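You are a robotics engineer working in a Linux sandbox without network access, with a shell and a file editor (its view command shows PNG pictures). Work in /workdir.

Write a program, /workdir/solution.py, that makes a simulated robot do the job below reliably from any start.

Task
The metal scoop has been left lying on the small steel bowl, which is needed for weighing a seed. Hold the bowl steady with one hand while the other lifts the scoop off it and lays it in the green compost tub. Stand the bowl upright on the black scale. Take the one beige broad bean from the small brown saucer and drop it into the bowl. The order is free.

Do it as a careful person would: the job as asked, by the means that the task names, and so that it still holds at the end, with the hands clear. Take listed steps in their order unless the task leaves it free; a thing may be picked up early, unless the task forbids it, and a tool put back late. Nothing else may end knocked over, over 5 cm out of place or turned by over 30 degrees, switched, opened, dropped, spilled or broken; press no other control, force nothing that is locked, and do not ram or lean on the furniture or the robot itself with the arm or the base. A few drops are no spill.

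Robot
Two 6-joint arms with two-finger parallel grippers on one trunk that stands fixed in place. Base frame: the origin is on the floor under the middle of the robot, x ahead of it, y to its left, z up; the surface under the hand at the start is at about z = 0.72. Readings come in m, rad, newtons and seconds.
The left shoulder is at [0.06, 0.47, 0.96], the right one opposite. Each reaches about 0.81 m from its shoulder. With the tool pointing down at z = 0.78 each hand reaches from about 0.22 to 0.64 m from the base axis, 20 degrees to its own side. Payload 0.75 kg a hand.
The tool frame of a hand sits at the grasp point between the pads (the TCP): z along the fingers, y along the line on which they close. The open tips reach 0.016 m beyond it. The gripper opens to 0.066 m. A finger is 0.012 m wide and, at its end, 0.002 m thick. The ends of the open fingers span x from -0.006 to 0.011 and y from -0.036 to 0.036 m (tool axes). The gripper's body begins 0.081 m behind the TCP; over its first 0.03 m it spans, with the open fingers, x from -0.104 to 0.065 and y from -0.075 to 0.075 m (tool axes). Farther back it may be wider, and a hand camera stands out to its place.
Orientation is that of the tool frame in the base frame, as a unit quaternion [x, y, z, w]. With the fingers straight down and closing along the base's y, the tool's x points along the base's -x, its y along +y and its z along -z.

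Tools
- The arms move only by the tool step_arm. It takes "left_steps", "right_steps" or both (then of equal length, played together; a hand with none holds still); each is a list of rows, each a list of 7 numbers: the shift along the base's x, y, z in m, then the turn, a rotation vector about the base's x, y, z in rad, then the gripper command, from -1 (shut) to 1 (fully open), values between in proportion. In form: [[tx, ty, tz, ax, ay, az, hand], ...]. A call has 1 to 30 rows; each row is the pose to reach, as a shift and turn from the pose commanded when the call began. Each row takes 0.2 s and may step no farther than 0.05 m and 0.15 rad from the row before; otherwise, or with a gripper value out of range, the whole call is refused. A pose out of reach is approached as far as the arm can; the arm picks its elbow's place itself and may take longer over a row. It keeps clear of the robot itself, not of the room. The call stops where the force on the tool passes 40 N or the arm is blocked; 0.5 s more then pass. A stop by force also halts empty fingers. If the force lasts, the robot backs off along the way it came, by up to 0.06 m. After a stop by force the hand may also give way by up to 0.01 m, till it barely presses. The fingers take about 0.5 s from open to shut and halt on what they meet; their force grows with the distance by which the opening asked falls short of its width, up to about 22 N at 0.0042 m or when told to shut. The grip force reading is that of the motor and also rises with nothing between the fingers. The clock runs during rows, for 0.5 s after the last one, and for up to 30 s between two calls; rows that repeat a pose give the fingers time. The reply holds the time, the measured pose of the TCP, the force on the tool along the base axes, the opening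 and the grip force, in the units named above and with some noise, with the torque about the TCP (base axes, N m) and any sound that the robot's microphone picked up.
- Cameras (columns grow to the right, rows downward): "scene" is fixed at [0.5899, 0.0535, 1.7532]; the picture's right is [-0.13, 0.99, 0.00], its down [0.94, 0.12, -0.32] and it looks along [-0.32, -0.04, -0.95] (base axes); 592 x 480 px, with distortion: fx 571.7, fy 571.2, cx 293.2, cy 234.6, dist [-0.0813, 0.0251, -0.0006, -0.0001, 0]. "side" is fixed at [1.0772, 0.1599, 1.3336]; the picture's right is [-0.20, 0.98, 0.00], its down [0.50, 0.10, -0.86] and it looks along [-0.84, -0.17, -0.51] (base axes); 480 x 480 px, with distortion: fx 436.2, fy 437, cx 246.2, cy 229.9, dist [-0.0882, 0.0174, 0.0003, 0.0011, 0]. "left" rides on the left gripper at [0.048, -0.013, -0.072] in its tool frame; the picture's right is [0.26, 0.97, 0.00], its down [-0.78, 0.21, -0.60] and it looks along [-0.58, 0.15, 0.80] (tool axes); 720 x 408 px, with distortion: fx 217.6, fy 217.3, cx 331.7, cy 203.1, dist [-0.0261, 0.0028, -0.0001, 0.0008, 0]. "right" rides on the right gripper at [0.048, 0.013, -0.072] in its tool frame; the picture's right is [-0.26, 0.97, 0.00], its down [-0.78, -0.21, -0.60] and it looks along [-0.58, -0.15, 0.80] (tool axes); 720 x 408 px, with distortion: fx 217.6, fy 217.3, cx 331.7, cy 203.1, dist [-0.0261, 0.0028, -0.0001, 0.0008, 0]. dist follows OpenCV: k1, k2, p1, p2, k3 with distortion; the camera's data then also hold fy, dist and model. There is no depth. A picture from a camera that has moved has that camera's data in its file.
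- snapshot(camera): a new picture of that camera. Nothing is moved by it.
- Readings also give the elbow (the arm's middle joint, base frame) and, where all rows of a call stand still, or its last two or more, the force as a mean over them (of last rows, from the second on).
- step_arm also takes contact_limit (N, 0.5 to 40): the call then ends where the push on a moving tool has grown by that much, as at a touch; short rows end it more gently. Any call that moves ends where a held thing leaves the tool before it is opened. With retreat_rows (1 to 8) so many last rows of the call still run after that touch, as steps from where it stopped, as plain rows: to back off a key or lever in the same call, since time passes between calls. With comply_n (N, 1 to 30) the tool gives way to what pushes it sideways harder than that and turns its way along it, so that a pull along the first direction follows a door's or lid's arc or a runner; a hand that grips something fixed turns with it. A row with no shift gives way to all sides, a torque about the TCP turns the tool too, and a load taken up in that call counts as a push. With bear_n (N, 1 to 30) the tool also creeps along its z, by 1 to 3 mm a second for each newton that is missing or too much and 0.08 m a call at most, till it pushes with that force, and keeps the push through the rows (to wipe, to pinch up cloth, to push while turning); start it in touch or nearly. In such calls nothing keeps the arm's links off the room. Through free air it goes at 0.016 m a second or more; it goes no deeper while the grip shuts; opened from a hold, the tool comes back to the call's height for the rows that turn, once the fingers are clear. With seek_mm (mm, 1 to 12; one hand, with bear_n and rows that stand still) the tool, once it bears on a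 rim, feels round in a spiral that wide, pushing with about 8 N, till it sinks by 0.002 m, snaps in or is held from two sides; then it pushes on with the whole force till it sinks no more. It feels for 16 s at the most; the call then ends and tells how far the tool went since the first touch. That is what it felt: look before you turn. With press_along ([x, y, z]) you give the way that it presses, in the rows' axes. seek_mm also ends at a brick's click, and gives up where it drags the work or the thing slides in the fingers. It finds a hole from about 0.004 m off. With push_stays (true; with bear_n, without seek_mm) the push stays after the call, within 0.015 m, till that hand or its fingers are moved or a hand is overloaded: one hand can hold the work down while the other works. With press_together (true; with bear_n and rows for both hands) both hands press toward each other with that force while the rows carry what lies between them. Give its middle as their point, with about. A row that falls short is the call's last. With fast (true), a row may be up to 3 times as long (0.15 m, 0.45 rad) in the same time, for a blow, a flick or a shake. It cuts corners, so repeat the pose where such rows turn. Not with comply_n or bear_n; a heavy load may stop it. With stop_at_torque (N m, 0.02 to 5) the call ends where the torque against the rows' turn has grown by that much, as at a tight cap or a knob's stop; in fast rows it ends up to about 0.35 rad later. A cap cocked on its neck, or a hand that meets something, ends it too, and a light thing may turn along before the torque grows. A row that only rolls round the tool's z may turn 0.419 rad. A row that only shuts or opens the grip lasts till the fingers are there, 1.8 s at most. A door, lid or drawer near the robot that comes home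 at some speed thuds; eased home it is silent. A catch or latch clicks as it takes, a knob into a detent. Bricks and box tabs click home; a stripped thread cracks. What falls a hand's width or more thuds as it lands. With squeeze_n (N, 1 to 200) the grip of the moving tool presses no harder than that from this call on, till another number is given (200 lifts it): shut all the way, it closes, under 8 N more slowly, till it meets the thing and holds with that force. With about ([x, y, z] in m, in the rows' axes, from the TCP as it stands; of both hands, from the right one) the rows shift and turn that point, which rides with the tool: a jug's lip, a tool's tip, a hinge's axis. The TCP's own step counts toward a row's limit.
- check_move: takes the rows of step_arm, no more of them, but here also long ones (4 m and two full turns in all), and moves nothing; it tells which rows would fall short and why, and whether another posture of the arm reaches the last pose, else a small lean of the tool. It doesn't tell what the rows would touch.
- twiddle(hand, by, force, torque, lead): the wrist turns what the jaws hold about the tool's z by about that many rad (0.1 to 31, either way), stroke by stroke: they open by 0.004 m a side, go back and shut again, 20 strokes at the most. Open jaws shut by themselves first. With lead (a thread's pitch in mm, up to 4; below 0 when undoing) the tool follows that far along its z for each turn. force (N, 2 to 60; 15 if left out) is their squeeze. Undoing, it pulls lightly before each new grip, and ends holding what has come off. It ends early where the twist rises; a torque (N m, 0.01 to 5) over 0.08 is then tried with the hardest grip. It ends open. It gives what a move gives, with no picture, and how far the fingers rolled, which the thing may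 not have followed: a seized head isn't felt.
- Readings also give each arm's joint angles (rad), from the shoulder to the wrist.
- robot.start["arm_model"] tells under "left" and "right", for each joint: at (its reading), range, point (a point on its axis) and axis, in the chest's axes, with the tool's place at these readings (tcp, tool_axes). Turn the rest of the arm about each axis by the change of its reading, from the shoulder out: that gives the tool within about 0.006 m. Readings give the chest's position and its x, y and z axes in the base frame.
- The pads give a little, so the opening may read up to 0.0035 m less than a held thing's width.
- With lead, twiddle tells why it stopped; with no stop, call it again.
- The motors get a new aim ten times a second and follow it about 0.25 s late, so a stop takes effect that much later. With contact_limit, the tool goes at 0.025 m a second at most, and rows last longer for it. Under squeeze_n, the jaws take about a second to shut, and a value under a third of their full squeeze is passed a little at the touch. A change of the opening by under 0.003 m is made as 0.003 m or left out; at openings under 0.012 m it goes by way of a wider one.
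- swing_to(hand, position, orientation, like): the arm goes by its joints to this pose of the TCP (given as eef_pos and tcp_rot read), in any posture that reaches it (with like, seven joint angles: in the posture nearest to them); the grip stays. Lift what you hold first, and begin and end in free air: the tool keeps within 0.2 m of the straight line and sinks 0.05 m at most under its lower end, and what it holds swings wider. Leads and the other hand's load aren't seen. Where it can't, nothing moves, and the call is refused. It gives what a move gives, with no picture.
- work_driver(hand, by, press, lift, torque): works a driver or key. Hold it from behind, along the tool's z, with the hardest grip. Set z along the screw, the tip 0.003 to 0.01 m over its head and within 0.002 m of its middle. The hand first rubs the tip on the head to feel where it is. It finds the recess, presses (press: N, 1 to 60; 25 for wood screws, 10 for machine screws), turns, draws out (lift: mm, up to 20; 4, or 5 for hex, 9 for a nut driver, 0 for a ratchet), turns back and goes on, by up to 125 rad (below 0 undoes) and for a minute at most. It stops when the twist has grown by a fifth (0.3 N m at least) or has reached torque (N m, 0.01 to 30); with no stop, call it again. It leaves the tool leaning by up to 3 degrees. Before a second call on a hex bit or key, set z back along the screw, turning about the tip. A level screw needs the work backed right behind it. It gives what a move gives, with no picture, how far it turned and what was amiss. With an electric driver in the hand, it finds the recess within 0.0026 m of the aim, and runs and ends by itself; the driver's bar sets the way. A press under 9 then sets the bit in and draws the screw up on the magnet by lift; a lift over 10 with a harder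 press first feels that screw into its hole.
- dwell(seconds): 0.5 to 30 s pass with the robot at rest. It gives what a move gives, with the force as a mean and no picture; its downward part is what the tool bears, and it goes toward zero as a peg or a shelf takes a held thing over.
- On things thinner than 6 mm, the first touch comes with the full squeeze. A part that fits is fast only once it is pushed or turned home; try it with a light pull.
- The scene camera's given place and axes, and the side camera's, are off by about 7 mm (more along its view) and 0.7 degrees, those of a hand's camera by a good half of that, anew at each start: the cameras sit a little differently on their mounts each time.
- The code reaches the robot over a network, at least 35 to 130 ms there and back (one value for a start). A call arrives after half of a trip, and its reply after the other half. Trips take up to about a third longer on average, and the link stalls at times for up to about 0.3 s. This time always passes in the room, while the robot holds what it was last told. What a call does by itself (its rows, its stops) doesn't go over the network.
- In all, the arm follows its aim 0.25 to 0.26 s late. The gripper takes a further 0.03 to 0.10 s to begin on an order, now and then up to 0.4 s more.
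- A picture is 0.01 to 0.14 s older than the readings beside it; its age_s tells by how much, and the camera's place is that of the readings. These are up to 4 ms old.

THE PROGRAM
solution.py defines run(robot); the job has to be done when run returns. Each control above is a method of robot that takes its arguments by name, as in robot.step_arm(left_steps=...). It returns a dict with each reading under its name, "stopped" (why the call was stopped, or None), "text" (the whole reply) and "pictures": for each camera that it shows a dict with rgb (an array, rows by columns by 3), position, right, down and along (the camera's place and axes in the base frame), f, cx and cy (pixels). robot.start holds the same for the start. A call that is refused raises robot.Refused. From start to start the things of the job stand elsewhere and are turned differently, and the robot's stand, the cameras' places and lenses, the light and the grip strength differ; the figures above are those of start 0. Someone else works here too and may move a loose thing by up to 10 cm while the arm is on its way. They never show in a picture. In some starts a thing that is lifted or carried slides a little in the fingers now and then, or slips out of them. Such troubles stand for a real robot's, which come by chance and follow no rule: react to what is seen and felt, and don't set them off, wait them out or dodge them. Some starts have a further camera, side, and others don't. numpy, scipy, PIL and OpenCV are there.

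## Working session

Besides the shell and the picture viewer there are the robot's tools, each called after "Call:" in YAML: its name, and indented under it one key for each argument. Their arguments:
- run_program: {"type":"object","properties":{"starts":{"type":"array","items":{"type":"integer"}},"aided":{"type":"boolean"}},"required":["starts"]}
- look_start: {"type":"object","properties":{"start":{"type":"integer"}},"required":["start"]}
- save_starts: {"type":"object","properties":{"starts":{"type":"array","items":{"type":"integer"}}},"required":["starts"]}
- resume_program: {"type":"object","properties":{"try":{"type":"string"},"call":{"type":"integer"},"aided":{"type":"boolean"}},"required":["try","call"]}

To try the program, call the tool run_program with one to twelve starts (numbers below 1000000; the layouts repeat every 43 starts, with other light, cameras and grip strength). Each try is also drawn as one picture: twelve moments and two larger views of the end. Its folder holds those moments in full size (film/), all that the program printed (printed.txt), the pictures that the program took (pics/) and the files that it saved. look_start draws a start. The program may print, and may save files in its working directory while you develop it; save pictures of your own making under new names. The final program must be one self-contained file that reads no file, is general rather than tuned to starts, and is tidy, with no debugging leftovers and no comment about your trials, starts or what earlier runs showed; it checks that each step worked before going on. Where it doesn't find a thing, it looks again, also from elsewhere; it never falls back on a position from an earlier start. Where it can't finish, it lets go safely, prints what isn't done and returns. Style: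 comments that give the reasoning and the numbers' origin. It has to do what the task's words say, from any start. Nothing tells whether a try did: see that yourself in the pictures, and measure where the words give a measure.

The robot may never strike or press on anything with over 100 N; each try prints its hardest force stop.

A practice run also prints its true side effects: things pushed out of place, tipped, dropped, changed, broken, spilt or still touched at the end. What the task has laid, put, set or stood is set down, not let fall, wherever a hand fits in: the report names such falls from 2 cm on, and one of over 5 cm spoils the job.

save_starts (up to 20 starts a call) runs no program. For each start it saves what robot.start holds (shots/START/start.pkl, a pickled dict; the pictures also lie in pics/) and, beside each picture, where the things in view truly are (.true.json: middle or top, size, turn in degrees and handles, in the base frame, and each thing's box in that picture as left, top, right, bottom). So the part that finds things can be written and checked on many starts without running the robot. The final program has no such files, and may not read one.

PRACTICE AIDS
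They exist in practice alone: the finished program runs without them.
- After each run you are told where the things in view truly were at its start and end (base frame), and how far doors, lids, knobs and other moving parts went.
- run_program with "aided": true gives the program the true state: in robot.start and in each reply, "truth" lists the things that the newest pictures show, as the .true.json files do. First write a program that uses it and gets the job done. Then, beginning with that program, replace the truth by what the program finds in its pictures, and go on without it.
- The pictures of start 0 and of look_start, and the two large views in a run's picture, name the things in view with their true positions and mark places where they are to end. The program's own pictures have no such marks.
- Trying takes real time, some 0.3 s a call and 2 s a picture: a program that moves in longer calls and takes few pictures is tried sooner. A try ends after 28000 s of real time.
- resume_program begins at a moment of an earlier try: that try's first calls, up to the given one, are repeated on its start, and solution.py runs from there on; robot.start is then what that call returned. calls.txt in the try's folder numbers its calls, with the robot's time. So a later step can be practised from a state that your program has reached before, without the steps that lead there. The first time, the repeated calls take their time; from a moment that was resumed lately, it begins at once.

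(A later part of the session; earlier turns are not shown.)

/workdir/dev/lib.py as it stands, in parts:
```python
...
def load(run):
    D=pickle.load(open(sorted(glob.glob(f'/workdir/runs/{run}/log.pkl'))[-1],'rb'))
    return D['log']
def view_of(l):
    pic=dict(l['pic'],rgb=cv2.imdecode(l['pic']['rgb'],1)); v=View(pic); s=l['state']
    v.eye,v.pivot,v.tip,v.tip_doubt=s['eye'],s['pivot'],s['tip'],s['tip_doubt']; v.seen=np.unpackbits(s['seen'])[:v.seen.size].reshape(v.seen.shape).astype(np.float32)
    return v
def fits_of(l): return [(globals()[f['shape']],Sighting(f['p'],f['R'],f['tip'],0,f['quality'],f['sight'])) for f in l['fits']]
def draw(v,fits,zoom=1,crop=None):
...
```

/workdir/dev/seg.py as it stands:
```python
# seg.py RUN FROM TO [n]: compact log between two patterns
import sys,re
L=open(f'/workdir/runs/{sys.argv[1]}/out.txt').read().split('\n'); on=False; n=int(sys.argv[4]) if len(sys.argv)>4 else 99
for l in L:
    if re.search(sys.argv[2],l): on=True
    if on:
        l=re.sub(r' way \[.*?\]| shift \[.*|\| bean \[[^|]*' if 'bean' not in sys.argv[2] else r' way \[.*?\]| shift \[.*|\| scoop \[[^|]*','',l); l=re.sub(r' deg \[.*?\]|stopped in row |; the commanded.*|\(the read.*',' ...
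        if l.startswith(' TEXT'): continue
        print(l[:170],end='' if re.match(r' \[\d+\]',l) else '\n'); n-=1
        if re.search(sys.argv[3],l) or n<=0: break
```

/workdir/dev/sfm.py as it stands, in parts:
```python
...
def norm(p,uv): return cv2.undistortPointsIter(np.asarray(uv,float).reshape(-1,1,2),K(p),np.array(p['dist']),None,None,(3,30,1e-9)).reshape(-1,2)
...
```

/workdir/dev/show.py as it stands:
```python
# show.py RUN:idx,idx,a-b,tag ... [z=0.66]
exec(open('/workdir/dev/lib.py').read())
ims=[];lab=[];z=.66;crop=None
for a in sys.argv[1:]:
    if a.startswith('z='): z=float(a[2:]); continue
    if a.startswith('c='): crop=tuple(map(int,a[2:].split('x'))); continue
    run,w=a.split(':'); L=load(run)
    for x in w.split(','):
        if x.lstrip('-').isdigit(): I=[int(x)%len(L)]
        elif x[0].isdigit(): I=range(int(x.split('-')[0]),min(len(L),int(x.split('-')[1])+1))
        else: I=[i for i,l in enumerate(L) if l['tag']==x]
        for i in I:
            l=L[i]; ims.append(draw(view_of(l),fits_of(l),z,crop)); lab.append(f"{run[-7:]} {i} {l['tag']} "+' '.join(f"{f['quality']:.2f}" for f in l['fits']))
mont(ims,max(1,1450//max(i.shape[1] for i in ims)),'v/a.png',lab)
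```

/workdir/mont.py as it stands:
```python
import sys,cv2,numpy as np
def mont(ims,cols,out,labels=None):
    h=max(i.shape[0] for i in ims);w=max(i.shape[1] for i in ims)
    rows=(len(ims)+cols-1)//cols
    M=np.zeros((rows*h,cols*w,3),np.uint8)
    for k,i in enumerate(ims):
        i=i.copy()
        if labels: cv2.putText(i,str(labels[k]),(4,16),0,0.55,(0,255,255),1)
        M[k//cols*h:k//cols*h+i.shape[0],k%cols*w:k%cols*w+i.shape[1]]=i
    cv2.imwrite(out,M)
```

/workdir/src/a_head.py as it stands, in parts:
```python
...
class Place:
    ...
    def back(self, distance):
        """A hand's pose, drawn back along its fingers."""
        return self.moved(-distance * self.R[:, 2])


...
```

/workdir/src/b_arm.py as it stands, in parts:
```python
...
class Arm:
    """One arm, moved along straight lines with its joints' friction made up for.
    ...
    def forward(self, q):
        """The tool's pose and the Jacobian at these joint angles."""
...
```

View /workdir/runs/013_start14/film.png

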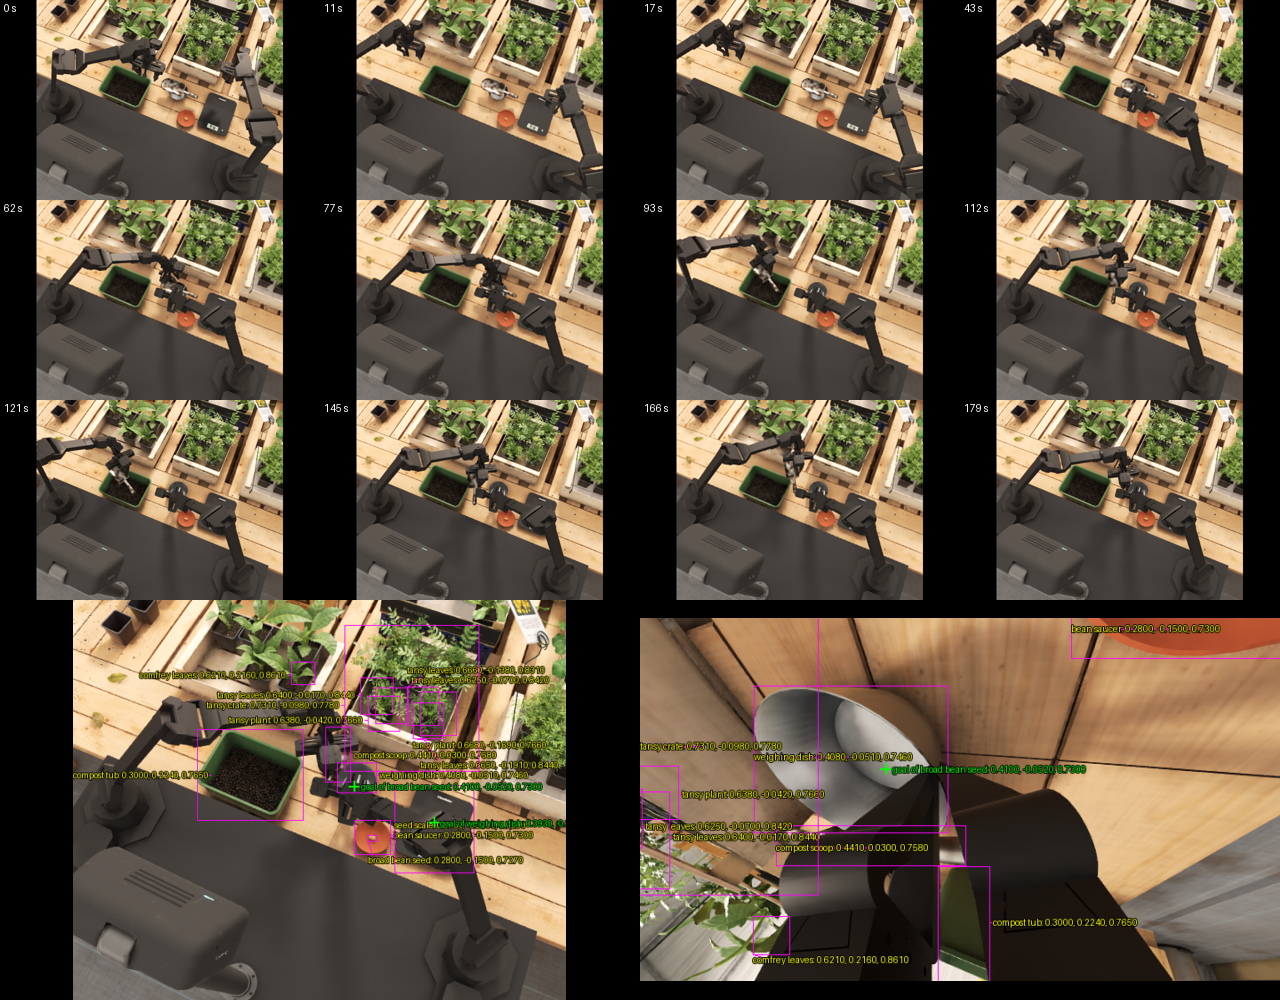

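```bash
cd /workdir && python dev/show.py 013_start5:19 013_start6:19 013_start10:19 013_start14:20 013_start5:21 013_start6:21 z=2 c=480x400; cat > dev/q3.py <<'E'
exec(open('/workdir/dev/lib.py').read())
import re
for r in sorted(glob.glob('runs/01[23]_*')):
    try: L=load(r[5:])
    except: continue
    st=re.findall(r'miss \[\s*([\d.]+)\]',open(r+'/out.txt').read()); o=f'{r[5:]} {st[:1]}'
    for l in L:
        if l['tag'] in ('at scoop','held scoop','scooplift2','nearTub','intub0','intub','released'):
            t=l['truth']['compost scoop']; h=np.array(t['handles'][0])-t['centre']; p=np.degrees(np.arcsin(-h[2]/np.linalg.norm(h)))+4.6
            o+=f" | {l['tag'][-6:]} p{p:.0f} t{t['tilt']} g{l['read']['left_finger_gap']*1000:.1f}"
    print(o)
s=pickle.load(open('shots/0/start.pkl','rb')); a=Arm(types.SimpleNamespace(start=s),'left')
for e in (.4,.6,.7,.8,.9,1,1.1):
    q=a.q.copy(); q[2]=e; print(e,round(np.linalg.norm(a.forward(q)[0].back(.2).p-a.shoulder),3),end='; ')
E
python dev/q3.py
```

```text
012_start12 [] |  scoop p9 t9 g25.9 |  scoop p9 t13 g3.5 | plift2 p12 t21 g2.6 | earTub p14 t23 g2.6 | intub0 p13 t21 g2.6 | intub p9 t8 g4.8 | leased p7 t12 g19.8
012_start2 [] |  scoop p8 t9 g26.0 |  scoop p10 t16 g2.8 | plift2 p10 t19 g2.5 | earTub p15 t21 g2.5 | intub0 p13 t19 g2.5 | intub p10 t10 g3.4 | leased p8 t8 g20.4
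012_start25 []
012_start3 [] |  scoop p8 t9 g25.9 |  scoop p9 t12 g3.0 | plift2 p10 t18 g2.2 | earTub p13 t20 g2.2 | intub0 p12 t17 g2.1 | intub p7 t7 g3.0 | leased p6 t9 g20.0
012_start5 [] |  scoop p9 t9 g26.0 |  scoop p9 t12 g2.5
012_start6 []
013_start10 ['10.1'] |  scoop p8 t9 g26.0 |  scoop p10 t15 g3.5 | plift2 p10 t25 g2.1
013_start13 ['12.2'] |  scoop p9 t9 g26.0 |  scoop p10 t14 g3.7 | plift2 p12 t22 g1.3
013_start14 ['6.8'] |  scoop p9 t9 g26.1 |  scoop p9 t15 g3.3 | plift2 p11 t24 g2.3
013_start5 ['11.1'] |  scoop p8 t9 g26.0 |  scoop p10 t18 g3.7 | plift2 p12 t26 g2.2
013_start6 ['10.8'] |  scoop p8 t9 g26.1 |  scoop p9 t13 g3.6 | plift2 p9 t23 g2.1 | earTub p15 t25 g2.1 | intub0 p-20 t27 g1.8 | intub p-24 t26 g3.0 | leased p-19 t20 g20.1
013_start7 ['0.'] |  scoop p9 t9 g26.0 |  scoop p10 t13 g3.3 | plift2 p10 t21 g2.4 | earTub p16 t24 g2.4 | intub0 p16 t22 g2.4 | intub p9 t15 g2.9 | leased p5 t6 g19.8
013_start8 ['0.'] |  scoop p8 t9 g26.1 |  scoop p9 t14 g3.0 | plift2 p10 t19 g2.4 | earTub p13 t20 g2.4 | intub0 p16 t21 g2.4 | intub p9 t9 g4.8 | leased p9 t15 g19.8
013_start9 ['3.8'] |  scoop p8 t8 g25.9 |  scoop p9 t12 g2.6 | plift2 p9 t18 g2.2 | earTub p13 t20 g2.2 | intub0 p14 t18 g2.2 | intub p10 t12 g2.6 | leased p9 t10 g19.2
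0.4 0.603; 0.6 0.593; 0.7 0.587; 0.8 0.578; 0.9 0.569; 1 0.558; 1.1 0.545; 
```

View /workdir/v/a.png

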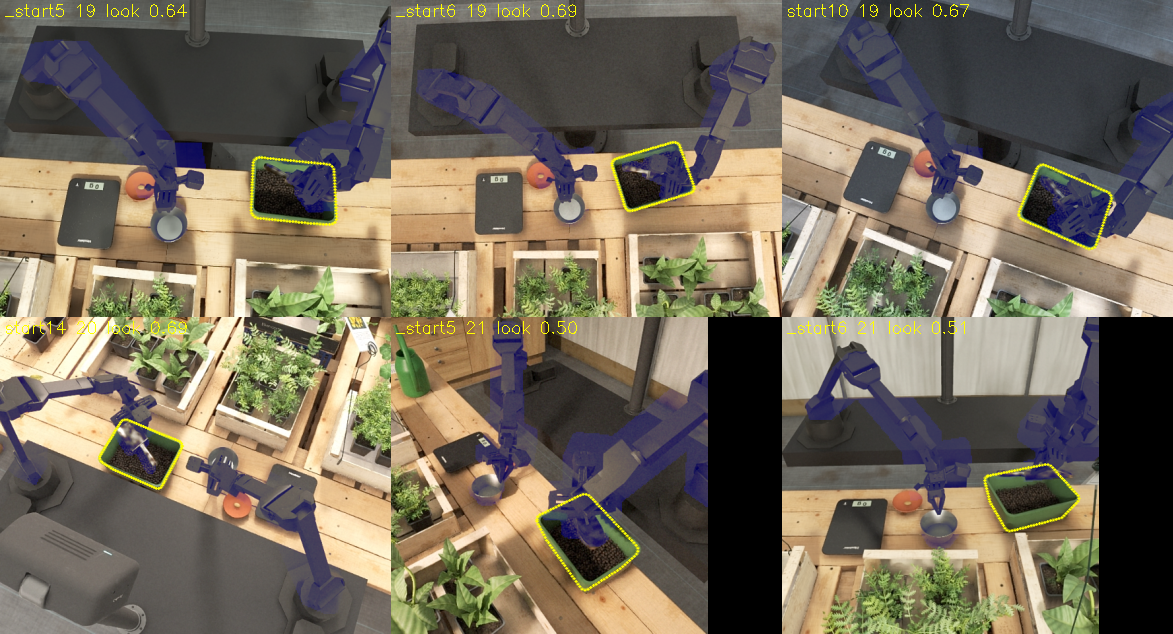

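```bash
cd /workdir
cat > dev/st.py <<'E'
# st.py GLOB: quality/sight stats per shape and situation
exec(open('/workdir/dev/lib.py').read())
import collections
D=collections.defaultdict(list)
for g in sys.argv[1:]:
  for r in sorted(glob.glob('runs/'+g)):
    try: L=load(r[5:])
    except: continue
    for l in L:
        for f in l['fits']:
            z=l['pose'][0][2] if 'pose' in l else 9
            gap=l['read'].get(l['cam']+'_finger_gap',1)
            D[f['shape'],l['cam'],'far' if z>.95 else 'mid' if z>.85 else 'near','shut' if gap<.005 else ''].append((f['quality'],f['sight'],r[9:]))
for k in sorted(D):
    a=np.array([x[:2] for x in D[k]]); w=min(D[k]); print(*k,len(a),'q',np.round(np.percentile(a[:,0],[0,10,50,100]),2).tolist(),'s',np.round(np.percentile(a[:,1],[0,50]),2).tolist(),w[2])
E
python dev/st.py '012*' '013*'; grep -h SCOOP_IN runs/01[23]*/out.txt; python - <<'E'
exec(open('/workdir/dev/lib.py').read())
ims=[];lab=[]
for r in ('012_start12','012_start2','013_start6','013_start7','013_start8','013_start9'):
    l=[l for l in load(r) if any(f['shape']=='SCOOP_IN_TUB' for f in l['fits'])][0]; ims.append(draw(view_of(l),fits_of(l),1.4,(240,300))); lab.append(r[4:])
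mont(ims,6,'v/a.png',lab)
E
```

```text
BEAN right mid  9 q [0.52, 0.58, 0.65, 0.79] s [1.0, 1.0] start8
BEAN right near  19 q [0.48, 0.49, 0.55, 0.8] s [1.0, 1.0] start6
BOWL right near shut 14 q [0.58, 0.59, 0.64, 0.71] s [0.59, 0.65] start9
BOWL_ON_SCALE right far  7 q [0.62, 0.64, 0.71, 0.76] s [1.0, 1.0] start8
BOWL_ON_SCALE right mid  9 q [0.66, 0.7, 0.73, 0.78] s [0.71, 0.76] start8
BOWL_ON_SCALE right near  12 q [0.61, 0.62, 0.69, 0.77] s [0.7, 0.75] start2
SAUCER right far  7 q [0.62, 0.69, 0.75, 0.79] s [1.0, 1.0] start12
SAUCER right mid  6 q [0.7, 0.72, 0.76, 0.78] s [0.9, 0.96] start8
SAUCER right near  15 q [0.74, 0.74, 0.76, 0.78] s [0.72, 0.77] start8
SAUCER scene far  7 q [0.63, 0.65, 0.69, 0.73] s [1.0, 1.0] start12
SCALE right far  14 q [0.72, 0.74, 0.79, 0.82] s [0.82, 0.95] start8
SCALE right near shut 14 q [0.76, 0.77, 0.81, 0.84] s [0.15, 0.26] start8
SCALE scene far  14 q [0.68, 0.69, 0.76, 0.81] s [0.79, 1.0] start13
SCOOP_IN_TUB left far  7 q [0.51, 0.65, 0.78, 0.8] s [1.0, 1.0] start6
STACK left mid  34 q [0.33, 0.47, 0.51, 0.55] s [0.57, 0.7] start5
STACK left near  17 q [0.47, 0.48, 0.52, 0.56] s [0.47, 0.51] start6
STACK right far  14 q [0.54, 0.55, 0.57, 0.62] s [0.89, 0.95] start12
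STACK right mid  14 q [0.5, 0.51, 0.53, 0.57] s [0.78, 0.83] start2
STACK right near  31 q [0.5, 0.51, 0.53, 0.57] s [0.63, 0.69] start12
STACK scene far  14 q [0.51, 0.52, 0.56, 0.61] s [1.0, 1.0] start12
TUB left far  21 q [0.71, 0.74, 0.76, 0.8] s [0.82, 0.87] start6
TUB left mid shut 70 q [0.0, 0.0, 0.32, 0.83] s [0.0, 0.06] start10
TUB scene far  25 q [0.57, 0.64, 0.69, 0.74] s [0.44, 0.85] start9
TUB side far  11 q [0.5, 0.51, 0.65, 0.68] s [0.53, 0.72] start5
     SCOOP_IN_TUB [299.4 303.1 741.4] yaw 50 tip [-3.2 -4.8] q 0.77 s 1.00 off [-14.6  -7.9  16.4] trueyaw -128.0
     SCOOP_IN_TUB [335.3 283.5 748. ] yaw 51 tip [-1.  -0.2] q 0.78 s 1.00 off [-2.7  1.5 23. ] trueyaw -131.0
     SCOOP_IN_TUB [357.9 378.2 741. ] yaw 66 tip [ 2.5 -1.8] q 0.79 s 1.00 off [-6.1 -1.8 17. ] trueyaw -111.0
     SCOOP_IN_TUB [351.5 181.3 742.6] yaw 53 tip [ 0.9 -1.4] q 0.51 s 1.00 off [16.5 -3.7  8.6] trueyaw -134.0
     SCOOP_IN_TUB [374.5 243.9 742.2] yaw 50 tip [-0.2 -3.2] q 0.75 s 1.00 off [-11.5  -6.1  13.2] trueyaw -127.0
     SCOOP_IN_TUB [341.3 242.1 743.7] yaw 118 tip [ 1.8 -2.1] q 0.80 s 1.00 off [-0.7 -6.9 23.7] trueyaw -60.0
     SCOOP_IN_TUB [363.3 236.2 743.8] yaw 76 tip [ 3.7 -2.7] q 0.80 s 1.00 off [-0.7 -8.8 21.8] trueyaw -108.0
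```

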